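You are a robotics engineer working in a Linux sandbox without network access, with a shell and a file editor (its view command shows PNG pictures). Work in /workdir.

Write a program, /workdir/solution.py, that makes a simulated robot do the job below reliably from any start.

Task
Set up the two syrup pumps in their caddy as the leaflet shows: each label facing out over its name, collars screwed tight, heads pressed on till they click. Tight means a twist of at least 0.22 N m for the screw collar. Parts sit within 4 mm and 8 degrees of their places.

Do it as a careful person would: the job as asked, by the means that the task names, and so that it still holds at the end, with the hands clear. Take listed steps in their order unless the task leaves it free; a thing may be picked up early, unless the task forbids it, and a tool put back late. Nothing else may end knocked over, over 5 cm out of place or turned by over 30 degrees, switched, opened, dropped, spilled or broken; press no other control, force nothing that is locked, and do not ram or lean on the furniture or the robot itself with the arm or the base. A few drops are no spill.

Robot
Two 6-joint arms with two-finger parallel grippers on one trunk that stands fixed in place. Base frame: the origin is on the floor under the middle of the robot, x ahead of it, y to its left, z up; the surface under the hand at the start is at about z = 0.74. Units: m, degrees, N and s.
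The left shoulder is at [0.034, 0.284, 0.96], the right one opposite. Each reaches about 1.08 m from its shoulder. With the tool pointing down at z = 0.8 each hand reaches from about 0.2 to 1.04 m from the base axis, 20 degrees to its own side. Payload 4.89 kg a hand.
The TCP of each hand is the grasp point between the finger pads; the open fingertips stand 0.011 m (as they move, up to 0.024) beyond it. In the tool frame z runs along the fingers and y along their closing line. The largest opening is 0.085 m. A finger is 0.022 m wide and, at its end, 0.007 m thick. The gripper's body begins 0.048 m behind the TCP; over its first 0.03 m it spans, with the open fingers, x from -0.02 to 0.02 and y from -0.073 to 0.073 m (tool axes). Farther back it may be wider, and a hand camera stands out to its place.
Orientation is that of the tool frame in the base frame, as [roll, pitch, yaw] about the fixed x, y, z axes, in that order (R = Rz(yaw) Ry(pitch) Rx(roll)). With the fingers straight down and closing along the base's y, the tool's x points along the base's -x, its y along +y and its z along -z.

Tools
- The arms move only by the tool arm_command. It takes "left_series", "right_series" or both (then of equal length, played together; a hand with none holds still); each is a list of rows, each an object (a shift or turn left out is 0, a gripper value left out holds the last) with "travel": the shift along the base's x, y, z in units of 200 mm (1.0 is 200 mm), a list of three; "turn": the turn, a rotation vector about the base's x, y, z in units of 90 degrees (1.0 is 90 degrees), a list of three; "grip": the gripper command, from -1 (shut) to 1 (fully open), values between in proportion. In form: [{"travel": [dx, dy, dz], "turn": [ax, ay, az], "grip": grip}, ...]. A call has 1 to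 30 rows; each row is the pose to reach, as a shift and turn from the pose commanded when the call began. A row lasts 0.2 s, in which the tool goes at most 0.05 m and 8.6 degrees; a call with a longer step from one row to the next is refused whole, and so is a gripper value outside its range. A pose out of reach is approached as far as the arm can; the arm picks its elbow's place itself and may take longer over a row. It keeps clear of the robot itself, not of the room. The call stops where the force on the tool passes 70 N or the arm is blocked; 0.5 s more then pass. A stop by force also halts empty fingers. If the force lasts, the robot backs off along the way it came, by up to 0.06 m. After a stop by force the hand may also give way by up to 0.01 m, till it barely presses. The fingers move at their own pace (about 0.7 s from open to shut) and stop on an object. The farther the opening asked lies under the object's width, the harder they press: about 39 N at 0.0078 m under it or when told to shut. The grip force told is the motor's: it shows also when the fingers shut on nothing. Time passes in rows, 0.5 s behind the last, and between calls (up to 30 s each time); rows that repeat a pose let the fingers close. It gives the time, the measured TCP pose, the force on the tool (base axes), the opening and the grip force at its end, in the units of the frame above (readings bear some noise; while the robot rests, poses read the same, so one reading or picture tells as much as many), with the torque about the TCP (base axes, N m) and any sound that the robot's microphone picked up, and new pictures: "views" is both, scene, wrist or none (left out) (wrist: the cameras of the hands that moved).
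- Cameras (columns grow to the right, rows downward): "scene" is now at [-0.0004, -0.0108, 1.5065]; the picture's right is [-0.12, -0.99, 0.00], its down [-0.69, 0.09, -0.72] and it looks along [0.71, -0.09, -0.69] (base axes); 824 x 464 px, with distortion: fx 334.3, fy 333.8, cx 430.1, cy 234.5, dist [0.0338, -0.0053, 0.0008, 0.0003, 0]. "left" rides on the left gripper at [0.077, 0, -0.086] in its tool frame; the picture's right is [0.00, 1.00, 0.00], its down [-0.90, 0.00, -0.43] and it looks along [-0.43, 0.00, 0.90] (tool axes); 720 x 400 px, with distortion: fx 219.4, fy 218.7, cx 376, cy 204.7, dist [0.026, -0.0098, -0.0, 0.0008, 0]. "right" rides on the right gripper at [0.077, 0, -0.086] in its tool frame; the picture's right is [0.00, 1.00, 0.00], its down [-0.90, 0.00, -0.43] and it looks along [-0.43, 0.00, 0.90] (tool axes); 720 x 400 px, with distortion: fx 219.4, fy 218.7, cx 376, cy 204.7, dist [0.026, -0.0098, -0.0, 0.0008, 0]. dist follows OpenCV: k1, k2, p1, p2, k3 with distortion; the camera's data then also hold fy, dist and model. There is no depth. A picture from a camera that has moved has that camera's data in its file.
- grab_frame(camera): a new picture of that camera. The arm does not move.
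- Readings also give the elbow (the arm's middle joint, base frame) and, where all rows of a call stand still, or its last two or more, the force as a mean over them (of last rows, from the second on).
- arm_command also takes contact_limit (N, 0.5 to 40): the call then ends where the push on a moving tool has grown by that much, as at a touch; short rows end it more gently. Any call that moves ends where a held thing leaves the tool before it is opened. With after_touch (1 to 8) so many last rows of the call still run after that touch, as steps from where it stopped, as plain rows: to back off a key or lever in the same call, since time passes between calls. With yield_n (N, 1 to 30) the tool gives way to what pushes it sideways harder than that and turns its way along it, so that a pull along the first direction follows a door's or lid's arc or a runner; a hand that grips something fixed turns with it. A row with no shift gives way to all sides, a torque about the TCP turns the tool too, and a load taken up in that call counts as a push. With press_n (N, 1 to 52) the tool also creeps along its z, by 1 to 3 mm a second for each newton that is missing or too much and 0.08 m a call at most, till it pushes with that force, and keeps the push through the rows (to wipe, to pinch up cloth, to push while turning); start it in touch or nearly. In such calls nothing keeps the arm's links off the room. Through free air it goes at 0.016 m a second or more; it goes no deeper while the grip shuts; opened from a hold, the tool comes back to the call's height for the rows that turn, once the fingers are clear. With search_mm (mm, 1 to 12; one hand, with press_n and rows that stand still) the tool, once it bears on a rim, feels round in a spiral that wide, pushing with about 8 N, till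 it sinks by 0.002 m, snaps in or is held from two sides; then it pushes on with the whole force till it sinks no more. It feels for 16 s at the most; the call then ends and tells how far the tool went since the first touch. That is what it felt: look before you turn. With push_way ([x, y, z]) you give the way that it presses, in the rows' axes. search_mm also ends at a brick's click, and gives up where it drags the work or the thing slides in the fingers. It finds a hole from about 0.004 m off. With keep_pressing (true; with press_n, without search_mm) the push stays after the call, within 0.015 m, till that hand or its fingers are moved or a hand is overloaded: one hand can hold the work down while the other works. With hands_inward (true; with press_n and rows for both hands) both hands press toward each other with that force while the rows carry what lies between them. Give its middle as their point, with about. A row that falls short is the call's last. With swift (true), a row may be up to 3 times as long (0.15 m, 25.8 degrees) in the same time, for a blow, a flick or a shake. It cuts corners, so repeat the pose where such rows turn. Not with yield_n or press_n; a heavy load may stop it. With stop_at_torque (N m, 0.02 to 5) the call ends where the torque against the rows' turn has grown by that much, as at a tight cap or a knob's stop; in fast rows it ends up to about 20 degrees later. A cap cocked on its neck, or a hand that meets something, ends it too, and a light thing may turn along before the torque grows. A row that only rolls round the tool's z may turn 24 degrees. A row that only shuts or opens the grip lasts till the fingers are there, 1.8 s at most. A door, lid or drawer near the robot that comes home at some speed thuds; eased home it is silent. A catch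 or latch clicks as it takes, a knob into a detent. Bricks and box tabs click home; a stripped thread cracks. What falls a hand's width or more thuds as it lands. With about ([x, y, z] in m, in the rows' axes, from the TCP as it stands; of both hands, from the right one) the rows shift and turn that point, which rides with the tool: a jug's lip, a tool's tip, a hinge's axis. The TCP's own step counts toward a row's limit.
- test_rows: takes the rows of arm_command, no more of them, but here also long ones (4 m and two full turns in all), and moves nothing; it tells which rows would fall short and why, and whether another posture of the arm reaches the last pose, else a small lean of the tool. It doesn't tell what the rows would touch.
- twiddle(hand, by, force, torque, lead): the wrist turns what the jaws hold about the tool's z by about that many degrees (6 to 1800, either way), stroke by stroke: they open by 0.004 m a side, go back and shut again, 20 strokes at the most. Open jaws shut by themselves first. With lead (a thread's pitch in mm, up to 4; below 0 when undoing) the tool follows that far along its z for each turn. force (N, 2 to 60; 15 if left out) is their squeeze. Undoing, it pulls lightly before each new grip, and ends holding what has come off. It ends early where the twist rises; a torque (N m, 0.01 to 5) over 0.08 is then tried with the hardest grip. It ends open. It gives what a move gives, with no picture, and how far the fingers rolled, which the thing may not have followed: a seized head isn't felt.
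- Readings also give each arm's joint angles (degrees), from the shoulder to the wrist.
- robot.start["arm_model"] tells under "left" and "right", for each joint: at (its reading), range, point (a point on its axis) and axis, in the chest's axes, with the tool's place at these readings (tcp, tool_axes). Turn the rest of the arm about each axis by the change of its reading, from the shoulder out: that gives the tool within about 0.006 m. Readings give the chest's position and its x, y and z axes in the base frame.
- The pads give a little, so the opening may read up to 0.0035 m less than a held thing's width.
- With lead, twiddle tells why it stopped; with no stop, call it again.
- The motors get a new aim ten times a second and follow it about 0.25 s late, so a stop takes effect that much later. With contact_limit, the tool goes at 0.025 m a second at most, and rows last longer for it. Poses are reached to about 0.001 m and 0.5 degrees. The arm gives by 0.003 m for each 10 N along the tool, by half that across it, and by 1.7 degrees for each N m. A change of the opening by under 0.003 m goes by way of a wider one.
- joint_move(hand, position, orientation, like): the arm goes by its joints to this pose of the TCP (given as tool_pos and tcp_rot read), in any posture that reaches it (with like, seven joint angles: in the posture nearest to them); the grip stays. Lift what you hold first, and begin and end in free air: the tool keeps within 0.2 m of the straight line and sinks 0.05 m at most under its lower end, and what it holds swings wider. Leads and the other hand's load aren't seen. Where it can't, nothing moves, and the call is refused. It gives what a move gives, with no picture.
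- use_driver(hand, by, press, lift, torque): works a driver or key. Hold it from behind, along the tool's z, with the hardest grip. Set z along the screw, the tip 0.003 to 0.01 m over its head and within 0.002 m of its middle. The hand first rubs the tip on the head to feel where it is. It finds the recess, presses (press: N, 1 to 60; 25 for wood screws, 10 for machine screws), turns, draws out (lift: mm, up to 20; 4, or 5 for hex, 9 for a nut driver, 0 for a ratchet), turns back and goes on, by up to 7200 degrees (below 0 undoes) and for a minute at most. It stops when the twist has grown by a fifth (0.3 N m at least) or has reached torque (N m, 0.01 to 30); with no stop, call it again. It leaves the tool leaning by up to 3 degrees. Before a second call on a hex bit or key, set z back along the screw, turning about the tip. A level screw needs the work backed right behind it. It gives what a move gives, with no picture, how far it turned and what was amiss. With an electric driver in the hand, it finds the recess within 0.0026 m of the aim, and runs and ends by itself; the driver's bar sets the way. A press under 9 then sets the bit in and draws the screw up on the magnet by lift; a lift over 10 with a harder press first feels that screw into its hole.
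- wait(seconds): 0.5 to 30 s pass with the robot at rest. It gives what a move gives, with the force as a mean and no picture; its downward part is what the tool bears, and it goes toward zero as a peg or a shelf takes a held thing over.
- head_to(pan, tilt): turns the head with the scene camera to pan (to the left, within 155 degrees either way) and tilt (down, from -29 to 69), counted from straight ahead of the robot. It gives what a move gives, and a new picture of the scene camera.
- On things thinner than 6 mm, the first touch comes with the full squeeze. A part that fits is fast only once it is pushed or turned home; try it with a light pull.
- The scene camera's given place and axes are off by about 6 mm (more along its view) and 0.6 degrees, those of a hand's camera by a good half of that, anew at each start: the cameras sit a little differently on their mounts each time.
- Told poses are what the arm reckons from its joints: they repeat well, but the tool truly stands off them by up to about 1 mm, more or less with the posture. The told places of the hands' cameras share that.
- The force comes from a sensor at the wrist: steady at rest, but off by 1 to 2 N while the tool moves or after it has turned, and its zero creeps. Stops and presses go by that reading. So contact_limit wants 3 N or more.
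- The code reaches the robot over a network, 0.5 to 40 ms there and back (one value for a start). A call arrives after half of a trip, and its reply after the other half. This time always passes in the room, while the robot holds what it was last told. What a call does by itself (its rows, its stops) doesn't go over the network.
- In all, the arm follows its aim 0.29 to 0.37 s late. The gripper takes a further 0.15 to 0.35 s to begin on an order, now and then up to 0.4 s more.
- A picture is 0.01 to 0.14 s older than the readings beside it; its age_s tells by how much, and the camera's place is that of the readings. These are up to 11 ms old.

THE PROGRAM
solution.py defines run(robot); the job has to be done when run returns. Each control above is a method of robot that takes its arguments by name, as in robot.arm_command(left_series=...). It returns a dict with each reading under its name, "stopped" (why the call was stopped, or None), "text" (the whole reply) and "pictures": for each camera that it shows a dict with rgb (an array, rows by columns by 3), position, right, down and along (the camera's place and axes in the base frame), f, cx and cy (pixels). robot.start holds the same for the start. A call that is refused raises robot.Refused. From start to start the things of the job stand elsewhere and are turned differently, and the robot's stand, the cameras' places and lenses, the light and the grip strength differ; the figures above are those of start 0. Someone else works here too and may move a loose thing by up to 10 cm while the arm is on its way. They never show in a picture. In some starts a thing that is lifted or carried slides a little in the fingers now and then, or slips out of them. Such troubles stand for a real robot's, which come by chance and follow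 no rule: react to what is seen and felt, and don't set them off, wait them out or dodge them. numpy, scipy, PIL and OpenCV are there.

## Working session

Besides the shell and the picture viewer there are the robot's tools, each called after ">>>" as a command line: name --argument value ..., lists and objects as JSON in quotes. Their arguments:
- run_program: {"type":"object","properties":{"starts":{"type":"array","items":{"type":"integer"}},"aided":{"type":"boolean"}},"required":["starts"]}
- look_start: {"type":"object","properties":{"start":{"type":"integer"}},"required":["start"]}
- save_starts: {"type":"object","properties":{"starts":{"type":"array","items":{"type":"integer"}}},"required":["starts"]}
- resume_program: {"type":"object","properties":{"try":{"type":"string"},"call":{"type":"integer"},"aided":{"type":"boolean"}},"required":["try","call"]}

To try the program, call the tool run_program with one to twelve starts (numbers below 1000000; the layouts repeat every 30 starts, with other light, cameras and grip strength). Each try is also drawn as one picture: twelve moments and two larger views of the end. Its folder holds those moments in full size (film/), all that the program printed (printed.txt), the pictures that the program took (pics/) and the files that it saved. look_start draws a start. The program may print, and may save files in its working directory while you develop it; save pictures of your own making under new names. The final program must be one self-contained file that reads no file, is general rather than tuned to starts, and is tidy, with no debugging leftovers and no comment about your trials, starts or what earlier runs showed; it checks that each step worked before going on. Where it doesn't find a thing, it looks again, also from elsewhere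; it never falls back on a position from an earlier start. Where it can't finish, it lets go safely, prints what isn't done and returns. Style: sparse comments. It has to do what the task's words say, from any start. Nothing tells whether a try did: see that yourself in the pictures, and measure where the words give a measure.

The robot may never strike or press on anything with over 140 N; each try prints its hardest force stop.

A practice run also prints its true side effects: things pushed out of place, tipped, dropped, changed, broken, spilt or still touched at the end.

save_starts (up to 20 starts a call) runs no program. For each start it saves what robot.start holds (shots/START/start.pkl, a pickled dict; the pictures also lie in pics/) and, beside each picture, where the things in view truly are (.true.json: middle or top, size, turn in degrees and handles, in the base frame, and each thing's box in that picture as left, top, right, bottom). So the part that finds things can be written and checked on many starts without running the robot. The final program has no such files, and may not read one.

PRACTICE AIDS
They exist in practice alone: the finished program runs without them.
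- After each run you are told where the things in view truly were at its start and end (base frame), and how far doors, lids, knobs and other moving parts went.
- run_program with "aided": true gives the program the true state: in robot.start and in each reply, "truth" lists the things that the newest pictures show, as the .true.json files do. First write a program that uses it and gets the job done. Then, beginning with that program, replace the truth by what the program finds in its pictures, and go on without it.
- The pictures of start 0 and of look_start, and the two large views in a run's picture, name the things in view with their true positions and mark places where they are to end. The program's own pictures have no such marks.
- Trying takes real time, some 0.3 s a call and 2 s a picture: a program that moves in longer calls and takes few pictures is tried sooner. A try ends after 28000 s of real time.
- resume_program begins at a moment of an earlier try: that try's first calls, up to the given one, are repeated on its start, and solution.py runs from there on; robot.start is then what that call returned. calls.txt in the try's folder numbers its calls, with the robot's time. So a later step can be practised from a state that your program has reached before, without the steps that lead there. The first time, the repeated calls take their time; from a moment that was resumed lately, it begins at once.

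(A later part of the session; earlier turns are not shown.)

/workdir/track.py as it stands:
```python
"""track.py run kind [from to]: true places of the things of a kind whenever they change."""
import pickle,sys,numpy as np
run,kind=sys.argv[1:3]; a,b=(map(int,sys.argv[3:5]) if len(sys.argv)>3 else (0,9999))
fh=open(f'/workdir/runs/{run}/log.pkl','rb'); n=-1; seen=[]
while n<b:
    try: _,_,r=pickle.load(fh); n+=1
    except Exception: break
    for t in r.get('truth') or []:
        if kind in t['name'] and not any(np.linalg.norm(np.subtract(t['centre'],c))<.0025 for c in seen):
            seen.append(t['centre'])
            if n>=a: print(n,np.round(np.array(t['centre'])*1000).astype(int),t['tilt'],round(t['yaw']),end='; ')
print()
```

>>> run_program --starts '[155,157,161,163,169,170,171,172,173,175,176,177]' --aided true

```text
start 155: the program ran to its end; ended at 812 s after 365 calls; force stops 0; side effects: none; picture: runs/021_start155/film.png
truly, at the start (base frame, m): syrup caddy middle [0.793, -0.057, 0.762], turned -19.0 degrees; drip catcher middle [0.592, -0.118, 0.748], turned -93.0 degrees; lime syrup bottle middle [0.786, -0.258, 0.806], turned -81.0 degrees; pump barrel middle [0.842, 0.172, 0.753], turned -61.0 degrees; pump plunger middle [0.773, 0.125, 0.792], turned -102.0 degrees; mango syrup bottle middle [0.768, -0.385, 0.806], turned -177.0 degrees; pump barrel middle [0.661, 0.166, 0.75], turned 174.0 degrees; pump plunger middle [0.712, 0.138, 0.792], turned -102.0 degrees; screw collar middle [0.897, -0.364, 0.756], turned -126.0 degrees; pump head middle [0.585, -0.254, 0.752], turned 54.0 degrees; screw collar middle [0.669, -0.241, 0.756], turned -9.0 degrees; pump head middle [0.616, -0.381, 0.752], turned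 33.0 degrees; red tape gun middle [0.724, 0.369, 0.769], turned 10.0 degrees; drying stand middle [0.803, 0.119, 0.803], turned -102.0 degrees; coffee press middle [0.605, -0.525, 0.757], turned -90.0 degrees; brown carton right bottom flap middle [0.61, 0.57, 0.744], turned to -0.0 degrees (shut 90.0, open 0.0)
truly, at the end (base frame, m): syrup caddy middle [0.793, -0.057, 0.762], turned -19.0 degrees; drip catcher middle [0.783, -0.085, 0.756], turned -19.0 degrees; lime syrup bottle middle [0.756, -0.011, 0.814], turned -25.0 degrees; pump barrel middle [0.851, -0.045, 0.829], turned 0.0 degrees; pump plunger middle [0.851, -0.045, 0.886], turned -115.0 degrees; mango syrup bottle middle [0.85, -0.045, 0.814], turned -25.0 degrees; pump barrel middle [0.755, -0.011, 0.829], turned -13.0 degrees; pump plunger middle [0.755, -0.012, 0.886], turned -115.0 degrees; screw collar middle [0.85, -0.045, 0.883], turned -146.0 degrees; pump head middle [0.842, -0.066, 0.932], turned -22.0 degrees; screw collar middle [0.756, -0.011, 0.883], turned -22.0 degrees; pump head middle [0.747, -0.033, 0.932], turned -22.0 degrees; brown carton back bottom flap middle [0.606, 0.6, 0.751], turned to 0.0 degrees (shut 90.0, open 0.0); coffee press middle [0.605, -0.525, 0.757], turned -90.0 degrees; brown carton right bottom flap middle [0.61, 0.57, 0.744], turned to -0.0 degrees (shut 90.0, open 0.0); red filter lid middle [0.61, -0.62, 0.753], turned -90.0 degrees
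truly, parts that move: brown carton right bottom flap turns from 90 (shut) to 0 (open) degrees: -0 at the start, -0 to -0 on the way, -0 at the end; brown carton back bottom flap turns from 90 (shut) to 0 (open) degrees: 0 at the start, 0 to 0 on the way, 0 at the end; brown carton front bottom flap turns from 90 (shut) to 0 (open) degrees: 0 at the start, 0 to 0 on the way, 0 at the end; brown carton right wall turns from 90 (shut) to 0 (open) degrees: 2 at the start, 2 to 2 on the way, 2 at the end; brown carton back top flap turns from 90 (shut) to 0 (open) degrees: 0 at the start, 0 to 0 on the way, 0 at the end; brown carton right top flap turns from 90 (shut) to 0 (open) degrees: -0 at the start, -0 to -0 on the way, -0 at the end
the head is not where it was

start 157: the program ran to its end; ended at 1143 s after 463 calls; force stops 0; side effects: none; picture: runs/021_start157/film.png
truly, at the start (base frame, m): syrup caddy middle [0.762, 0.059, 0.762], turned 109.0 degrees; drip catcher middle [0.6, -0.029, 0.748], turned -78.0 degrees; lime syrup bottle middle [0.873, -0.144, 0.806], turned -170.0 degrees; pump barrel middle [0.61, 0.137, 0.75], turned -18.0 degrees; pump plunger middle [0.779, 0.222, 0.792], turned -90.0 degrees; mango syrup bottle middle [0.787, -0.166, 0.806], turned -165.0 degrees; pump barrel middle [0.823, 0.296, 0.75], turned -113.0 degrees; pump plunger middle [0.717, 0.222, 0.792], turned -90.0 degrees; screw collar middle [0.926, 0.124, 0.756], turned -59.0 degrees; pump head middle [0.692, -0.201, 0.752], turned 62.0 degrees; screw collar middle [0.912, -0.239, 0.756], turned -86.0 degrees; pump head middle [0.589, -0.176, 0.752], turned 23.0 degrees; red tape gun middle [0.724, 0.469, 0.769], turned 10.0 degrees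; coffee press middle [0.605, -0.425, 0.757], turned -90.0 degrees; drying stand middle [0.811, 0.222, 0.803], turned -90.0 degrees; blue brewing cup middle [0.72, -0.425, 0.77], turned -90.0 degrees
truly, at the end (base frame, m): syrup caddy middle [0.762, 0.059, 0.762], turned 109.0 degrees; drip catcher middle [0.791, 0.069, 0.756], turned -71.0 degrees; lime syrup bottle middle [0.748, 0.002, 0.814], turned 103.0 degrees; pump barrel middle [0.749, 0.002, 0.829], turned -40.0 degrees; pump plunger middle [0.716, 0.096, 0.886], turned -87.0 degrees; mango syrup bottle middle [0.716, 0.097, 0.814], turned 103.0 degrees; pump barrel middle [0.716, 0.096, 0.829], turned 18.0 degrees; pump plunger middle [0.749, 0.002, 0.886], turned -96.0 degrees; screw collar middle [0.716, 0.097, 0.883], turned -73.0 degrees; pump head middle [0.738, 0.102, 0.933], turned 106.0 degrees; screw collar middle [0.748, 0.002, 0.883], turned -101.0 degrees; pump head middle [0.771, 0.009, 0.932], turned 106.0 degrees; red filter lid middle [0.61, -0.52, 0.753], turned -90.0 degrees; gold filter saucer middle [0.625, -0.629, 0.751], turned -82.0 degrees; brown carton right bottom flap middle [0.61, 0.67, 0.744], turned to -0.0 degrees (shut 90.0, open 0.0); brown carton back bottom flap middle [0.606, 0.7, 0.751], turned to 0.0 degrees (shut 90.0, open 0.0)
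truly, parts that move: brown carton right bottom flap turns from 90 (shut) to 0 (open) degrees: -0 at the start, -0 to -0 on the way, -0 at the end; brown carton back bottom flap turns from 90 (shut) to 0 (open) degrees: 0 at the start, 0 to 0 on the way, 0 at the end; brown carton right top flap turns from 90 (shut) to 0 (open) degrees: -0 at the start, -0 to -0 on the way, -0 at the end; brown carton right wall turns from 90 (shut) to 0 (open) degrees: 2 at the start, 2 to 2 on the way, 2 at the end
the mango slipped out of the fingers
the head is not where it was
the head is not where it was
the label of the mango does not face out
the barrel slipped out of the fingers

start 161: the program ran to its end; ended at 907 s after 414 calls; force stops 0; side effects: none; picture: runs/021_start161/film.png
truly, at the start (base frame, m): syrup caddy middle [0.775, -0.046, 0.762], turned 175.0 degrees; drip catcher middle [0.575, -0.094, 0.748], turned -116.0 degrees; lime syrup bottle middle [0.821, -0.338, 0.806], turned 37.0 degrees; pump barrel middle [0.839, 0.088, 0.753], turned 25.0 degrees; pump plunger middle [0.721, 0.163, 0.792], turned -90.0 degrees; mango syrup bottle middle [0.903, -0.233, 0.806], turned -152.0 degrees; pump barrel middle [0.543, 0.154, 0.75], turned 14.0 degrees; pump plunger middle [0.659, 0.164, 0.792], turned -90.0 degrees; screw collar middle [0.671, 0.078, 0.756], turned -160.0 degrees; pump head middle [0.609, -0.383, 0.752], turned 100.0 degrees; screw collar middle [0.907, -0.315, 0.756], turned -42.0 degrees; pump head middle [0.684, -0.196, 0.752], turned -6.0 degrees; drying stand middle [0.752, 0.163, 0.803], turned -90.0 degrees; blue brewing cup middle [0.72, -0.525, 0.77], turned -90.0 degrees; coffee press middle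 [0.605, -0.525, 0.757], turned -90.0 degrees; coffee glass middle [0.84, -0.525, 0.783], turned -90.0 degrees
truly, at the end (base frame, m): syrup caddy middle [0.775, -0.046, 0.762], turned 175.0 degrees; drip catcher middle [0.777, -0.016, 0.756], turned 175.0 degrees; lime syrup bottle middle [0.822, -0.081, 0.814], turned 170.0 degrees; pump barrel middle [0.723, -0.073, 0.829], turned 1.0 degrees; pump plunger middle [0.723, -0.073, 0.886], turned -105.0 degrees; mango syrup bottle middle [0.723, -0.073, 0.814], turned 170.0 degrees; pump barrel middle [0.822, -0.08, 0.829], turned 61.0 degrees; pump plunger middle [0.822, -0.08, 0.886], turned -90.0 degrees; screw collar middle [0.723, -0.073, 0.883], turned 175.0 degrees; pump head middle [0.825, -0.057, 0.933], turned 173.0 degrees; screw collar middle [0.822, -0.081, 0.883], turned -65.0 degrees; pump head middle [0.726, -0.05, 0.932], turned 173.0 degrees; brown carton back bottom flap middle [0.606, 0.6, 0.751], turned to 0.0 degrees (shut 90.0, open 0.0); coffee press middle [0.605, -0.525, 0.757], turned -90.0 degrees; brown carton right bottom flap middle [0.61, 0.57, 0.744], turned to -0.0 degrees (shut 90.0, open 0.0); red filter lid middle [0.61, -0.62, 0.753], turned -90.0 degrees
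truly, parts that move: brown carton back bottom flap turns from 90 (shut) to 0 (open) degrees: 0 at the start, 0 to 0 on the way, 0 at the end; brown carton right bottom flap turns from 90 (shut) to 0 (open) degrees: -0 at the start, -0 to -0 on the way, -0 at the end; brown carton front bottom flap turns from 90 (shut) to 0 (open) degrees: 0 at the start, 0 to 0 on the way, 0 at the end; brown carton back top flap turns from 90 (shut) to 0 (open) degrees: 0 at the start, 0 to 0 on the way, 0 at the end; brown carton right wall turns from 90 (shut) to 0 (open) degrees: 2 at the start, 2 to 2 on the way, 2 at the end; brown carton right top flap turns from 90 (shut) to 0 (open) degrees: -0 at the start, -0 to -0 on the way, -0 at the end
the collar is not where it was
the collar is not where it was
the mango slipped out of the fingers

start 163: the program ran to its end; ended at 783 s after 362 calls; force stops 0; side effects: none; picture: runs/021_start163/film.png
truly, at the start (base frame, m): syrup caddy middle [0.868, 0.027, 0.762], turned 106.0 degrees; drip catcher middle [0.643, -0.011, 0.748], turned -74.0 degrees; lime syrup bottle middle [0.921, -0.255, 0.806], turned -167.0 degrees; pump barrel middle [0.872, -0.169, 0.75], turned 111.0 degrees; pump plunger middle [0.852, 0.215, 0.792], turned -101.0 degrees; mango syrup bottle middle [0.794, -0.382, 0.806], turned -46.0 degrees; pump barrel middle [0.727, -0.058, 0.75], turned -172.0 degrees; pump plunger middle [0.791, 0.227, 0.792], turned -101.0 degrees; screw collar middle [0.694, -0.315, 0.756], turned -33.0 degrees; pump head middle [0.594, -0.199, 0.752], turned 178.0 degrees; screw collar middle [0.808, -0.139, 0.756], turned -20.0 degrees; pump head middle [0.721, -0.23, 0.752], turned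 118.0 degrees; drying stand middle [0.882, 0.21, 0.803], turned -101.0 degrees; coffee press middle [0.655, -0.475, 0.757], turned -90.0 degrees; red tape gun middle [0.774, 0.419, 0.769], turned 10.0 degrees; blue brewing cup middle [0.77, -0.475, 0.77], turned -90.0 degrees
truly, at the end (base frame, m): syrup caddy middle [0.847, 0.045, 0.762], turned 106.0 degrees; drip catcher middle [0.876, 0.054, 0.756], turned -74.0 degrees; lime syrup bottle middle [0.831, -0.011, 0.814], turned 100.0 degrees; pump barrel middle [0.804, 0.085, 0.829], turned -157.0 degrees; pump plunger middle [0.832, -0.011, 0.886], turned -107.0 degrees; mango syrup bottle middle [0.804, 0.085, 0.814], turned 100.0 degrees; pump barrel middle [0.831, -0.011, 0.829], turned 157.0 degrees; pump plunger middle [0.804, 0.085, 0.886], turned -108.0 degrees; screw collar middle [0.831, -0.011, 0.883], turned -37.0 degrees; pump head middle [0.827, 0.09, 0.932], turned 104.0 degrees; screw collar middle [0.804, 0.085, 0.883], turned -35.0 degrees; pump head middle [0.854, -0.006, 0.933], turned 104.0 degrees; red filter lid middle [0.66, -0.57, 0.753], turned -90.0 degrees; brown carton back bottom flap middle [0.656, 0.65, 0.751], turned to 0.0 degrees (shut 90.0, open 0.0); brown carton right bottom flap middle [0.66, 0.62, 0.744], turned to -0.0 degrees (shut 90.0, open 0.0); coffee press middle [0.655, -0.475, 0.757], turned -90.0 degrees
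truly, parts that move: brown carton back bottom flap turns from 90 (shut) to 0 (open) degrees: 0 at the start, 0 to 0 on the way, 0 at the end; brown carton right bottom flap turns from 90 (shut) to 0 (open) degrees: -0 at the start, -0 to -0 on the way, -0 at the end; brown carton back top flap turns from 90 (shut) to 0 (open) degrees: 0 at the start, 0 to 0 on the way, 0 at the end; brown carton right wall turns from 90 (shut) to 0 (open) degrees: 2 at the start, 2 to 2 on the way, 2 at the end; brown carton right top flap turns from 90 (shut) to 0 (open) degrees: -0 at the start, -0 to -0 on the way, -0 at the end

start 169: the program ran to its end; ended at 881 s after 311 calls; force stops 0; side effects: none; picture: runs/021_start169/film.png
truly, at the start (base frame, m): syrup caddy middle [0.863, -0.066, 0.762], turned 176.0 degrees; drip catcher middle [0.617, 0.002, 0.748], turned -92.0 degrees; lime syrup bottle middle [0.806, -0.251, 0.806], turned 75.0 degrees; pump barrel middle [0.683, -0.072, 0.758], turned 56.0 degrees; pump plunger middle [0.778, 0.228, 0.792], turned -102.0 degrees; mango syrup bottle middle [0.694, -0.298, 0.806], turned -166.0 degrees; pump barrel middle [0.823, 0.063, 0.75], turned -125.0 degrees; pump plunger middle [0.718, 0.241, 0.792], turned -102.0 degrees; screw collar middle [0.914, -0.19, 0.756], turned -70.0 degrees; pump head middle [0.549, 0.042, 0.752], turned 173.0 degrees; screw collar middle [0.677, -0.171, 0.756], turned -107.0 degrees; pump head middle [0.573, -0.202, 0.752], turned 111.0 degrees; coffee press middle [0.605, -0.475, 0.757], turned -90.0 degrees; blue brewing cup middle [0.72, -0.475, 0.77], turned -90.0 degrees; red filter lid middle [0.61, -0.57, 0.753], turned -90.0 degrees; coffee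 glass middle [0.84, -0.475, 0.783], turned -90.0 degrees
truly, at the end (base frame, m): syrup caddy middle [0.863, -0.066, 0.762], turned 176.0 degrees; drip catcher middle [0.866, -0.036, 0.756], turned -5.0 degrees; lime syrup bottle middle [0.911, -0.101, 0.814], turned 176.0 degrees; pump barrel middle [0.707, -0.052, 0.75], turned 4.0 degrees; pump plunger middle [0.778, 0.228, 0.792], turned -102.0 degrees; mango syrup bottle middle [0.913, -0.209, 0.769], turned -122.0 degrees; pump barrel middle [0.823, 0.063, 0.75], turned -125.0 degrees; pump plunger middle [0.718, 0.241, 0.792], turned -102.0 degrees; screw collar middle [0.928, -0.163, 0.756], turned -71.0 degrees; pump head middle [0.549, 0.042, 0.752], turned 173.0 degrees; screw collar middle [0.677, -0.171, 0.756], turned -107.0 degrees; pump head middle [0.573, -0.202, 0.752], turned 111.0 degrees; red filter lid middle [0.61, -0.57, 0.753], turned -90.0 degrees; brown carton back bottom flap middle [0.606, 0.65, 0.751], turned to 0.0 degrees (shut 90.0, open 0.0); brown carton right bottom flap middle [0.61, 0.62, 0.744], turned to -0.0 degrees (shut 90.0, open 0.0); coffee press middle [0.605, -0.475, 0.757], turned -90.0 degrees
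truly, parts that move: brown carton back bottom flap turns from 90 (shut) to 0 (open) degrees: 0 at the start, 0 to 0 on the way, 0 at the end; brown carton right bottom flap turns from 90 (shut) to 0 (open) degrees: -0 at the start, -0 to -0 on the way, -0 at the end; brown carton back top flap turns from 90 (shut) to 0 (open) degrees: 0 at the start, 0 to 0 on the way, 0 at the end; brown carton right top flap turns from 90 (shut) to 0 (open) degrees: -0 at the start, -0 to -0 on the way, -0 at the end; brown carton right wall turns from 90 (shut) to 0 (open) degrees: 2 at the start, 2 to 2 on the way, 2 at the end
the barrel is not where it was
the mango slipped out of the fingers
the fingers missed the mango
the fingers missed the mango
the fingers missed the mango
the fingers missed the mango
the fingers missed the mango
the fingers missed the mango
the fingers missed the mango
the fingers missed the mango
the fingers missed the mango
the fingers missed the mango
the fingers missed the mango
the fingers missed the mango
not done: mango on caddy
not done: barrel on lime
not done: barrel on mango
not done: plunger on lime
not done: plunger on mango
not done: collar on lime
not done: collar on mango
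not done: head on lime
not done: head on mango

start 170: the program ran to its end; ended at 771 s after 356 calls; force stops 0; side effects: none; picture: runs/021_start170/film.png
truly, at the start (base frame, m): syrup caddy middle [0.784, 0.016, 0.762], turned 172.0 degrees; drip catcher middle [0.61, 0.02, 0.748], turned -87.0 degrees; lime syrup bottle middle [0.619, -0.223, 0.806], turned 3.0 degrees; pump barrel middle [0.665, 0.296, 0.75], turned 96.0 degrees; pump plunger middle [0.714, 0.24, 0.792], turned -90.0 degrees; mango syrup bottle middle [0.908, -0.129, 0.806], turned 124.0 degrees; pump barrel middle [0.583, 0.176, 0.753], turned 133.0 degrees; pump plunger middle [0.652, 0.24, 0.792], turned -90.0 degrees; screw collar middle [0.663, 0.144, 0.756], turned 142.0 degrees; pump head middle [0.553, -0.134, 0.752], turned 153.0 degrees; screw collar middle [0.816, -0.226, 0.756], turned -84.0 degrees; pump head middle [0.679, -0.121, 0.752], turned -58.0 degrees; red tape gun middle [0.724, 0.469, 0.769], turned 10.0 degrees; drying stand middle [0.745, 0.24, 0.803], turned -90.0 degrees; blue brewing cup middle [0.72, -0.425, 0.77], turned -90.0 degrees; coffee press middle [0.605, -0.425, 0.757], turned -90.0 degrees
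truly, at the end (base frame, m): syrup caddy middle [0.785, 0.016, 0.762], turned 172.0 degrees; drip catcher middle [0.79, 0.045, 0.756], turned -9.0 degrees; lime syrup bottle middle [0.829, -0.022, 0.814], turned 167.0 degrees; pump barrel middle [0.83, -0.023, 0.829], turned 15.0 degrees; pump plunger middle [0.73, -0.008, 0.886], turned -91.0 degrees; mango syrup bottle middle [0.731, -0.008, 0.814], turned 166.0 degrees; pump barrel middle [0.73, -0.008, 0.829], turned 44.0 degrees; pump plunger middle [0.83, -0.022, 0.886], turned -91.0 degrees; screw collar middle [0.829, -0.022, 0.883], turned 129.0 degrees; pump head middle [0.835, 0.0, 0.932], turned 169.0 degrees; screw collar middle [0.731, -0.008, 0.883], turned -94.0 degrees; pump head middle [0.735, 0.015, 0.933], turned 170.0 degrees; red filter lid middle [0.61, -0.52, 0.753], turned -90.0 degrees; gold filter saucer middle [0.625, -0.629, 0.751], turned -82.0 degrees; brown carton right bottom flap middle [0.61, 0.67, 0.744], turned to -0.0 degrees (shut 90.0, open 0.0); brown carton back bottom flap middle [0.606, 0.7, 0.751], turned to 0.0 degrees (shut 90.0, open 0.0)
truly, parts that move: brown carton right bottom flap turns from 90 (shut) to 0 (open) degrees: -0 at the start, -0 to -0 on the way, -0 at the end; brown carton back bottom flap turns from 90 (shut) to 0 (open) degrees: 0 at the start, 0 to 0 on the way, 0 at the end; brown carton right wall turns from 90 (shut) to 0 (open) degrees: 2 at the start, 2 to 2 on the way, 2 at the end; brown carton right top flap turns from 90 (shut) to 0 (open) degrees: -0 at the start, -0 to -0 on the way, -0 at the end

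start 171: the program ran to its end; ended at 963 s after 477 calls; force stops 0; side effects: none; picture: runs/021_start171/film.png
truly, at the start (base frame, m): syrup caddy middle [0.776, -0.02, 0.762], turned 5.0 degrees; drip catcher middle [0.567, 0.045, 0.748], turned -17.0 degrees; lime syrup bottle middle [0.653, -0.213, 0.806], turned 20.0 degrees; pump barrel middle [0.806, -0.134, 0.753], turned 46.0 degrees; pump plunger middle [0.622, 0.19, 0.792], turned -96.0 degrees; mango syrup bottle middle [0.546, -0.109, 0.806], turned -36.0 degrees; pump barrel middle [0.808, 0.19, 0.75], turned 40.0 degrees; pump plunger middle [0.561, 0.197, 0.792], turned -96.0 degrees; screw collar middle [0.519, -0.363, 0.756], turned 178.0 degrees; pump head middle [0.524, -0.221, 0.752], turned 89.0 degrees; screw collar middle [0.757, -0.276, 0.756], turned -175.0 degrees; pump head middle [0.67, -0.357, 0.752], turned 163.0 degrees; drying stand middle [0.653, 0.187, 0.803], turned -96.0 degrees; red tape gun middle [0.674, 0.369, 0.769], turned 10.0 degrees; blue brewing cup middle [0.67, -0.525, 0.77], turned -90.0 degrees; coffee press middle [0.555, -0.525, 0.757], turned -90.0 degrees
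truly, at the end (base frame, m): syrup caddy middle [0.776, -0.02, 0.762], turned 5.0 degrees; drip catcher middle [0.778, -0.049, 0.756], turned 5.0 degrees; lime syrup bottle middle [0.723, 0.007, 0.814], turned 0.0 degrees; pump barrel middle [0.723, 0.007, 0.829], turned 88.0 degrees; pump plunger middle [0.823, 0.015, 0.886], turned -96.0 degrees; mango syrup bottle middle [0.823, 0.015, 0.814], turned 0.0 degrees; pump barrel middle [0.823, 0.016, 0.829], turned -6.0 degrees; pump plunger middle [0.723, 0.007, 0.886], turned -101.0 degrees; screw collar middle [0.823, 0.015, 0.883], turned 154.0 degrees; pump head middle [0.724, -0.016, 0.932], turned 3.0 degrees; screw collar middle [0.723, 0.007, 0.883], turned 169.0 degrees; pump head middle [0.824, -0.008, 0.932], turned 3.0 degrees; brown carton back bottom flap middle [0.556, 0.6, 0.751], turned to 0.0 degrees (shut 90.0, open 0.0); coffee press middle [0.555, -0.525, 0.757], turned -90.0 degrees; brown carton right bottom flap middle [0.56, 0.57, 0.744], turned to -0.0 degrees (shut 90.0, open 0.0); red filter lid middle [0.56, -0.62, 0.753], turned -90.0 degrees
truly, parts that move: brown carton back bottom flap turns from 90 (shut) to 0 (open) degrees: 0 at the start, 0 to 0 on the way, 0 at the end; brown carton right bottom flap turns from 90 (shut) to 0 (open) degrees: -0 at the start, -0 to -0 on the way, -0 at the end; brown carton front bottom flap turns from 90 (shut) to 0 (open) degrees: 0 at the start, 0 to 0 on the way, 0 at the end; brown carton right wall turns from 90 (shut) to 0 (open) degrees: 2 at the start, 2 to 2 on the way, 2 at the end; brown carton right top flap turns from 90 (shut) to 0 (open) degrees: -0 at the start, -0 to -0 on the way, -0 at the end; brown carton back top flap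 turns from 90 (shut) to 0 (open) degrees: 0 at the start, 0 to 0 on the way, 0 at the end
the lime slipped out of the fingers
the fingers missed the head

start 172: the program ran to its end; ended at 713 s after 333 calls; force stops 0; side effects: none; picture: runs/021_start172/film.png
truly, at the start (base frame, m): syrup caddy middle [0.819, -0.074, 0.762], turned -46.0 degrees; drip catcher middle [0.561, 0.006, 0.748], turned -108.0 degrees; lime syrup bottle middle [0.814, -0.27, 0.806], turned -71.0 degrees; pump barrel middle [0.678, 0.055, 0.75], turned -79.0 degrees; pump plunger middle [0.676, 0.146, 0.792], turned -91.0 degrees; mango syrup bottle middle [0.927, -0.363, 0.806], turned -40.0 degrees; pump barrel middle [0.746, 0.237, 0.75], turned -72.0 degrees; pump plunger middle [0.614, 0.148, 0.792], turned -91.0 degrees; screw collar middle [0.559, -0.204, 0.756], turned -75.0 degrees; pump head middle [0.649, -0.235, 0.752], turned 16.0 degrees; screw collar middle [0.745, -0.342, 0.756], turned 90.0 degrees; pump head middle [0.657, -0.36, 0.752], turned 116.0 degrees; drying stand middle [0.707, 0.146, 0.803], turned -91.0 degrees; red tape gun middle [0.724, 0.369, 0.769], turned 10.0 degrees; blue brewing cup middle [0.72, -0.525, 0.77], turned -90.0 degrees; coffee press middle [0.605, -0.525, 0.757], turned -90.0 degrees
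truly, at the end (base frame, m): syrup caddy middle [0.819, -0.074, 0.762], turned -46.0 degrees; drip catcher middle [0.797, -0.094, 0.756], turned -46.0 degrees; lime syrup bottle middle [0.807, -0.016, 0.814], turned -52.0 degrees; pump barrel middle [0.807, -0.016, 0.829], turned -26.0 degrees; mango syrup bottle middle [0.876, -0.089, 0.814], turned -52.0 degrees; pump barrel middle [0.876, -0.089, 0.829], turned 111.0 degrees; pump plunger middle [0.807, -0.017, 0.886], turned -102.0 degrees; screw collar middle [0.807, -0.016, 0.883], turned -93.0 degrees; pump head middle [0.789, -0.031, 0.932], turned -50.0 degrees; screw collar middle [0.876, -0.089, 0.883], turned 71.0 degrees; pump head middle [0.858, -0.104, 0.932], turned -49.0 degrees; brown carton back bottom flap middle [0.606, 0.6, 0.751], turned to 0.0 degrees (shut 90.0, open 0.0); coffee press middle [0.605, -0.525, 0.757], turned -90.0 degrees; brown carton right bottom flap middle [0.61, 0.57, 0.744], turned to -0.0 degrees (shut 90.0, open 0.0); red filter lid middle [0.61, -0.62, 0.753], turned -90.0 degrees; gold filter saucer middle [0.625, -0.729, 0.751], turned -82.0 degrees
truly, parts that move: brown carton back bottom flap turns from 90 (shut) to 0 (open) degrees: 0 at the start, 0 to 0 on the way, 0 at the end; brown carton right bottom flap turns from 90 (shut) to 0 (open) degrees: -0 at the start, -0 to -0 on the way, -0 at the end; brown carton front bottom flap turns from 90 (shut) to 0 (open) degrees: 0 at the start, 0 to 0 on the way, 0 at the end; brown carton back top flap turns from 90 (shut) to 0 (open) degrees: 0 at the start, 0 to 0 on the way, 0 at the end; brown carton right wall turns from 90 (shut) to 0 (open) degrees: 2 at the start, 2 to 2 on the way, 2 at the end; brown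 carton right top flap turns from 90 (shut) to 0 (open) degrees: -0 at the start, -0 to -0 on the way, -0 at the end

start 173: the program ran to its end; ended at 761 s after 346 calls; force stops 0; side effects: none; picture: runs/021_start173/film.png
truly, at the start (base frame, m): syrup caddy middle [0.767, -0.032, 0.762], turned -86.0 degrees; drip catcher middle [0.643, -0.08, 0.748], turned 95.0 degrees; lime syrup bottle middle [0.91, 0.003, 0.806], turned 102.0 degrees; pump barrel middle [0.871, 0.269, 0.75], turned 75.0 degrees; pump plunger middle [0.718, 0.177, 0.792], turned -84.0 degrees; mango syrup bottle middle [0.929, 0.165, 0.806], turned -95.0 degrees; pump barrel middle [0.564, 0.175, 0.75], turned -153.0 degrees; pump plunger middle [0.656, 0.171, 0.792], turned -84.0 degrees; screw collar middle [0.642, 0.084, 0.756], turned -147.0 degrees; pump head middle [0.669, -0.262, 0.752], turned 64.0 degrees; screw collar middle [0.759, -0.317, 0.756], turned -144.0 degrees; pump head middle [0.867, -0.281, 0.752], turned 126.0 degrees; drying stand middle [0.748, 0.18, 0.803], turned -84.0 degrees; coffee press middle [0.605, -0.475, 0.757], turned -90.0 degrees; red tape gun middle [0.724, 0.419, 0.769], turned 10.0 degrees; blue brewing cup middle [0.72, -0.475, 0.77], turned -90.0 degrees
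truly, at the end (base frame, m): syrup caddy middle [0.767, -0.032, 0.762], turned -86.0 degrees; drip catcher middle [0.738, -0.035, 0.756], turned 94.0 degrees; lime syrup bottle middle [0.795, 0.02, 0.814], turned -91.0 degrees; pump barrel middle [0.802, -0.079, 0.829], turned 38.0 degrees; pump plunger middle [0.802, -0.079, 0.886], turned -89.0 degrees; mango syrup bottle middle [0.802, -0.08, 0.814], turned -91.0 degrees; pump barrel middle [0.794, 0.02, 0.829], turned 133.0 degrees; pump plunger middle [0.794, 0.021, 0.886], turned 32.0 degrees; screw collar middle [0.795, 0.02, 0.883], turned -159.0 degrees; pump head middle [0.771, 0.02, 0.933], turned -88.0 degrees; screw collar middle [0.802, -0.08, 0.883], turned -154.0 degrees; pump head middle [0.779, -0.08, 0.932], turned -88.0 degrees; red filter lid middle [0.61, -0.57, 0.753], turned -90.0 degrees; brown carton back bottom flap middle [0.606, 0.65, 0.751], turned to 0.0 degrees (shut 90.0, open 0.0); brown carton right bottom flap middle [0.61, 0.62, 0.744], turned to -0.0 degrees (shut 90.0, open 0.0); coffee press middle [0.605, -0.475, 0.757], turned -90.0 degrees
truly, parts that move: brown carton back bottom flap turns from 90 (shut) to 0 (open) degrees: 0 at the start, 0 to 0 on the way, 0 at the end; brown carton right bottom flap turns from 90 (shut) to 0 (open) degrees: -0 at the start, -0 to -0 on the way, -0 at the end; brown carton back top flap turns from 90 (shut) to 0 (open) degrees: 0 at the start, 0 to 0 on the way, 0 at the end; brown carton right wall turns from 90 (shut) to 0 (open) degrees: 2 at the start, 2 to 2 on the way, 2 at the end; brown carton right top flap turns from 90 (shut) to 0 (open) degrees: -0 at the start, -0 to -0 on the way, -0 at the end

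start 175: the program ran to its end; ended at 849 s after 457 calls; force stops 0; side effects: none; picture: runs/021_start175/film.png
truly, at the start (base frame, m): syrup caddy middle [0.718, -0.05, 0.762], turned -91.0 degrees; drip catcher middle [0.549, -0.083, 0.748], turned -172.0 degrees; lime syrup bottle middle [0.655, -0.272, 0.806], turned -63.0 degrees; pump barrel middle [0.875, 0.136, 0.75], turned 7.0 degrees; pump plunger middle [0.637, 0.147, 0.792], turned -77.0 degrees; mango syrup bottle middle [0.851, -0.063, 0.806], turned -106.0 degrees; pump barrel middle [0.669, 0.214, 0.75], turned -91.0 degrees; pump plunger middle [0.577, 0.133, 0.792], turned -77.0 degrees; screw collar middle [0.594, -0.178, 0.756], turned 87.0 degrees; pump head middle [0.561, -0.329, 0.752], turned -21.0 degrees; screw collar middle [0.847, -0.214, 0.756], turned -14.0 degrees; pump head middle [0.776, -0.333, 0.752], turned 62.0 degrees; drying stand middle [0.668, 0.153, 0.803], turned -77.0 degrees; red tape gun middle [0.674, 0.419, 0.769], turned 10.0 degrees; coffee press middle [0.555, -0.475, 0.757], turned -90.0 degrees; blue brewing cup middle [0.67, -0.475, 0.77], turned -90.0 degrees
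truly, at the end (base frame, m): syrup caddy middle [0.718, -0.05, 0.762], turned -91.0 degrees; drip catcher middle [0.689, -0.045, 0.76], turned -90.0 degrees; lime syrup bottle middle [0.75, -0.001, 0.814], turned -96.0 degrees; pump barrel middle [0.749, -0.101, 0.829], turned 32.0 degrees; pump plunger middle [0.749, -0.101, 0.886], turned -87.0 degrees; mango syrup bottle middle [0.749, -0.101, 0.814], turned -96.0 degrees; pump barrel middle [0.75, 0.0, 0.829], turned -159.0 degrees; pump plunger middle [0.75, 0.0, 0.886], turned -87.0 degrees; screw collar middle [0.75, -0.001, 0.883], turned 61.0 degrees; pump head middle [0.727, 0.002, 0.932], turned -93.0 degrees; screw collar middle [0.749, -0.101, 0.883], turned -32.0 degrees; pump head middle [0.727, -0.1, 0.932], turned -93.0 degrees; red filter lid middle [0.56, -0.57, 0.753], turned -90.0 degrees; brown carton back bottom flap middle [0.556, 0.65, 0.751], turned to 0.0 degrees (shut 90.0, open 0.0); brown carton right bottom flap middle [0.56, 0.62, 0.744], turned to -0.0 degrees (shut 90.0, open 0.0); coffee press middle [0.555, -0.475, 0.757], turned -90.0 degrees
truly, parts that move: brown carton back bottom flap turns from 90 (shut) to 0 (open) degrees: 0 at the start, 0 to 0 on the way, 0 at the end; brown carton right bottom flap turns from 90 (shut) to 0 (open) degrees: -0 at the start, -0 to -0 on the way, -0 at the end; brown carton back wall turns from 90 (shut) to 0 (open) degrees: 178 at the start, 178 to 178 on the way, 178 at the end

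start 176: the program ran to its end; ended at 965 s after 506 calls; force stops 0; side effects: none; picture: runs/021_start176/film.png
truly, at the start (base frame, m): syrup caddy middle [0.823, -0.063, 0.762], turned 51.0 degrees; drip catcher middle [0.626, 0.037, 0.748], turned -106.0 degrees; lime syrup bottle middle [0.792, -0.385, 0.806], turned 150.0 degrees; pump barrel middle [0.86, 0.268, 0.75], turned 119.0 degrees; pump plunger middle [0.738, 0.188, 0.792], turned -84.0 degrees; mango syrup bottle middle [0.947, -0.271, 0.806], turned 179.0 degrees; pump barrel middle [0.668, 0.253, 0.75], turned -50.0 degrees; pump plunger middle [0.676, 0.181, 0.792], turned -84.0 degrees; screw collar middle [0.723, 0.099, 0.756], turned 161.0 degrees; pump head middle [0.702, -0.248, 0.752], turned 147.0 degrees; screw collar middle [0.689, -0.331, 0.756], turned -143.0 degrees; pump head middle [0.611, -0.309, 0.752], turned -16.0 degrees; drying stand middle [0.768, 0.191, 0.803], turned -84.0 degrees
truly, at the end (base frame, m): syrup caddy middle [0.823, -0.063, 0.762], turned 51.0 degrees; drip catcher middle [0.846, -0.081, 0.756], turned -129.0 degrees; lime syrup bottle middle [0.767, -0.082, 0.814], turned 45.0 degrees; pump barrel middle [0.831, -0.005, 0.829], turned -27.0 degrees; mango syrup bottle middle [0.831, -0.005, 0.814], turned 46.0 degrees; pump barrel middle [0.768, -0.082, 0.829], turned 26.0 degrees; pump plunger middle [0.768, -0.082, 0.886], turned -88.0 degrees; screw collar middle [0.767, -0.082, 0.883], turned 148.0 degrees; pump head middle [0.848, -0.02, 0.932], turned 48.0 degrees; screw collar middle [0.831, -0.005, 0.883], turned 93.0 degrees; pump head middle [0.785, -0.097, 0.932], turned 48.0 degrees; red filter lid middle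 [0.66, -0.57, 0.753], turned -90.0 degrees; brown carton back bottom flap middle [0.656, 0.65, 0.751], turned to 0.0 degrees (shut 90.0, open 0.0); brown carton right bottom flap middle [0.66, 0.62, 0.744], turned to -0.0 degrees (shut 90.0, open 0.0); coffee press middle [0.655, -0.475, 0.757], turned -90.0 degrees; gold filter saucer middle [0.675, -0.679, 0.751], turned -82.0 degrees
truly, parts that move: brown carton back bottom flap turns from 90 (shut) to 0 (open) degrees: 0 at the start, 0 to 0 on the way, 0 at the end; brown carton right bottom flap turns from 90 (shut) to 0 (open) degrees: -0 at the start, -0 to -0 on the way, -0 at the end; brown carton back top flap turns from 90 (shut) to 0 (open) degrees: 0 at the start, 0 to 0 on the way, 0 at the end; brown carton right wall turns from 90 (shut) to 0 (open) degrees: 2 at the start, 2 to 2 on the way, 2 at the end; brown carton right top flap turns from 90 (shut) to 0 (open) degrees: -0 at the start, -0 to -0 on the way, -0 at the end

start 177: the program ran to its end; ended at 791 s after 363 calls; force stops 0; side effects: none; picture: runs/021_start177/film.png
truly, at the start (base frame, m): syrup caddy middle [0.77, -0.007, 0.762], turned -80.0 degrees; drip catcher middle [0.695, -0.297, 0.748], turned 168.0 degrees; lime syrup bottle middle [0.832, -0.314, 0.806], turned -59.0 degrees; pump barrel middle [0.906, 0.045, 0.75], turned -8.0 degrees; pump plunger middle [0.751, 0.218, 0.792], turned -89.0 degrees; mango syrup bottle middle [0.824, -0.175, 0.806], turned 75.0 degrees; pump barrel middle [0.669, 0.312, 0.75], turned 125.0 degrees; pump plunger middle [0.689, 0.217, 0.792], turned -89.0 degrees; screw collar middle [0.681, -0.183, 0.756], turned 115.0 degrees; pump head middle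 [0.582, -0.202, 0.752], turned 61.0 degrees; screw collar middle [0.908, -0.076, 0.756], turned -90.0 degrees; pump head middle [0.909, -0.161, 0.752], turned -176.0 degrees; red tape gun middle [0.724, 0.419, 0.769], turned 10.0 degrees; drying stand middle [0.782, 0.218, 0.803], turned -89.0 degrees; brown carton right bottom flap middle [0.61, 0.62, 0.744], turned to -0.0 degrees (shut 90.0, open 0.0); coffee press middle [0.605, -0.475, 0.757], turned -90.0 degrees
truly, at the end (base frame, m): syrup caddy middle [0.77, -0.007, 0.762], turned -80.0 degrees; drip catcher middle [0.741, -0.012, 0.756], turned 100.0 degrees; lime syrup bottle middle [0.791, 0.047, 0.814], turned -85.0 degrees; pump barrel middle [0.792, 0.048, 0.829], turned 7.0 degrees; pump plunger middle [0.791, 0.048, 0.886], turned -89.0 degrees; mango syrup bottle middle [0.809, -0.051, 0.814], turned -85.0 degrees; pump barrel middle [0.809, -0.051, 0.829], turned 129.0 degrees; pump plunger middle [0.809, -0.051, 0.886], turned -103.0 degrees; screw collar middle [0.791, 0.047, 0.883], turned 94.0 degrees; pump head middle [0.769, 0.045, 0.932], turned -82.0 degrees; screw collar middle [0.809, -0.051, 0.883], turned -111.0 degrees; pump head middle [0.786, -0.054, 0.932], turned -83.0 degrees; red filter lid middle [0.61, -0.57, 0.753], turned -90.0 degrees; brown carton back bottom flap middle [0.606, 0.65, 0.751], turned to 0.0 degrees (shut 90.0, open 0.0); brown carton right bottom flap middle [0.61, 0.62, 0.744], turned to -0.0 degrees (shut 90.0, open 0.0); coffee press middle [0.605, -0.475, 0.757], turned -90.0 degrees
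truly, parts that move: brown carton right bottom flap turns from 90 (shut) to 0 (open) degrees: -0 at the start, -0 to -0 on the way, -0 at the end; brown carton back bottom flap turns from 90 (shut) to 0 (open) degrees: 0 at the start, 0 to 0 on the way, 0 at the end; brown carton back top flap turns from 90 (shut) to 0 (open) degrees: 0 at the start, 0 to 0 on the way, 0 at the end; brown carton right wall turns from 90 (shut) to 0 (open) degrees: 2 at the start, 2 to 2 on the way, 2 at the end; brown carton right top flap turns from 90 (shut) to 0 (open) degrees: -0 at the start, -0 to -0 on the way, -0 at the end
```

```bash
cd /workdir; for d in runs/021*; do echo -n "${d:5} "; awk '/INSERT catcher/{f=1;next} /ADVANCE/{f=0} f&&/\/feel/{gsub(/[\[\]]/," "); printf "%s ", $8} f&&/check_hold/{gsub(/[\[\]]/," "); printf "e=%s,%s,%s ", $17,$18,$19} f&&/refit caddy/{gsub(/[\[\]]/," "); printf "c=%s,%s | ", $17,$18}' $d/trace.txt | cut -c1-700; echo; done | grep -v '^$'; python track.py 021_start175 catcher | cut -c1-1500;  python track.py 021_start176 catcher | cut -c1-600
```

```text
021_start155 e=0.1,-0.3,-1. c=0.1,-0. | 781.3 775.5 
021_start157 e=0.,0.7,-0.5 c=-1.4,0.2 | 781.1 775.4 
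021_start161 e=0.8,0.1,-0.3 c=0.1,-1. | 781.5 775.4 
021_start163 e=-0.8,-1.1,-1.1 c=-1.6,-0.2 | 781.1 775.1 
021_start169 e=0.1,0.3,-0.2 c=0.6,-0.7 | 781.6 775.5 
021_start170 e=0.3,0.1,-0.8 c=0.6,-1.5 | 781.2 775. 
021_start171 e=0.4,0.3,-0.4 c=-0.1,1.5 | 781.5 775.3 
021_start172 e=-0.1,-0.,0.3 c=0.2,1.2 | 780.9 775. 
021_start173 e=-0.4,2.7,-0.1 c=0.9,0.1 | 780.8 780.7 775. 
021_start175 e=-1.4,-3.7,-9.3 c=-0.2,0.4 | 781.1 781.2 781. 781.1 781.1 781. 780.8 780.2 781. 780.5 781.5 779.9 780. 780.3 779.6 782.2 779.8 782. 779.7 779.8 779.1 783. 778.6 778.5 778.8 778.6 778.5 778.9 778.6 778.6 779.3 779. 779.2 778.9 778.5 778.4 778.4 778.6 778.5 779.1 778.3 778.3 778.1 778.7 778.1 777.9 778.1 778.8 778.4 778.3 777.9 778.6 778.7 778.1 778.8 778.9 778.8 778.6 778.1 778.4 778.4 778.9 778.4 778. 778.2 778. 778.1 e=-1.7,-4.4,-7.7 c=0.1,0.3 | 783.4 778.3 
021_start176 e=0.,0.3,0.3 c=-1.1,1. | 781.3 775.6 
021_start177 e=0.3,-0.7,0.7 c=2.3,-1.2 | 781.8 775.8 
0 [549 -83 748] 0 -172; 39 [549 -84 793] 0 -172; 40 [688 -46 813] 0 -91; 42 [683 -45 784] 0 -91; 43 [683 -45 762] 0 -91; 44 [688 -45 767] 0 -91; 45 [689 -45 762] 0 -91; 62 [686 -47 765] 0 -91; 64 [690 -47 765] 0 -91; 85 [687 -44 764] 1 -91; 87 [690 -43 760] 2 -90; 88 [690 -42 763] 2 -90; 143 [689 -47 760] 2 -90; 144 [688 -40 763] 2 -90; 145 [688 -40 760] 2 -90; 177 [688 -45 823] 2 -91; 180 [683 -44 765] 2 -90; 
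0 [626  37 748] 0 -106; 39 [627  37 793] 0 -106; 40 [846 -82 813] 0 -129; 42 [850 -85 775] 0 -129; 43 [850 -85 762] 0 -129; 44 [846 -81 766] 0 -129; 45 [846 -81 757] 0 -129; 
```

```bash
cd /workdir && grep -n "TROUBLE\|GRASP\|search\|truly" runs/021_start169/trace.txt | cut -c1-170 | sed -n 10,36p; python track.py 021_start169 mango | cut -c1-900
```

```text
40:30   search barrel [(0.77, [823.0, 64.0, 750.0], 85), (0.75, [683.0, -72.0, 758.0], 94), (0.44, [640.0, 546.0, 753.0], 86)]
42:30 GRASP catcher@[617.   1. 748.] right 1.6 tilt 0 t=59.2
69:48 GRASP lime@[ 805. -250.  806.] right 0.3 tilt 15 t=116.4
76:52 TROUBLE the barrel is not where it was
88:61   search barrel [(0.98, [707.0, -52.0, 751.0], 86)]
89:61   truly [([707.0, -52.0, 750.0], 84, 4.0), ([823.0, 63.0, 750.0], 84, -125.0)] yaw 47 axis [ 0.7 -0.7  0.1]
90:61 GRASP lime@[ 806. -250.  806.] right 0.3 tilt 15 t=147.6
119:81 GRASP mango@[ 694. -297.  806.] right 0.0 tilt 0 t=199.3
134:91 TROUBLE the mango slipped out of the fingers
146:100   search mango [(1.03, [906.0, -214.0, 768.0], 90), (0.49, [654.0, -558.0, 810.0], 8)]
147:100   truly [([906.0, -215.0, 769.0], 90, -116.0)] yaw 64 axis [ 0.9 -0.4  0. ]
148:100 GRASP mango@[ 906. -214.  768.] right 3.2 tilt 130 t=241.5
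160:109 TROUBLE the fingers missed the mango
172:118   search mango [(0.97, [907.0, -214.0, 768.0], 90), (0.48, [817.0, -573.0, 838.0], 14), (0.47, [823.0, -613.0, 812.0], 15)]
173:118   truly [([907.0, -215.0, 768.0], 90, 152.0)] yaw 62 axis [ 0.9 -0.5  0. ]
174:118 GRASP mango@[ 907. -214.  768.] right 3.4 tilt 110 t=292.4
186:127 TROUBLE the fingers missed the mango
198:136   search mango [(0.95, [907.0, -214.0, 768.0], 90), (0.63, [765.0, 221.0, 833.0], 2), (0.53, [752.0, 268.0, 811.0], 8)]
199:136   truly [([908.0, -214.0, 768.0], 90, 152.0)] yaw 62 axis [ 0.9 -0.5  0. ]
200:136 GRASP mango@[ 907. -214.  768.] right 3.6 tilt 130 t=346.1
212:145 TROUBLE the fingers missed the mango
224:154   search mango [(0.94, [908.0, -213.0, 768.0], 90), (0.61, [765.0, 221.0, 833.0], 4), (0.54, [754.0, 269.0, 809.0], 7)]
225:154   truly [([908.0, -214.0, 768.0], 90, 152.0)] yaw 62 axis [ 0.9 -0.5  0. ]
226:154 GRASP mango@[ 908. -213.  768.] right 4.2 tilt 110 t=398.4
238:163 TROUBLE the fingers missed the mango
250:172   search mango [(0.95, [908.0, -213.0, 768.0], 90), (0.6, [764.0, 223.0, 833.0], 2), (0.53, [752.0, 270.0, 811.0], 8)]
251:172   truly [([909.0, -214.0, 768.0], 90, 151.0)] yaw 61 axis [ 0.9 -0.5  0. ]
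0 [ 694 -298  806] 0 -166; 90 [ 694 -298  850] 0 -166; 91 [ 901 -226  772] 90 64; 92 [ 906 -215  769] 90 -116; 161 [ 909 -214  768] 90 62; 233 [ 911 -212  768] 90 62; 271 [ 913 -210  768] 90 -121; 
```

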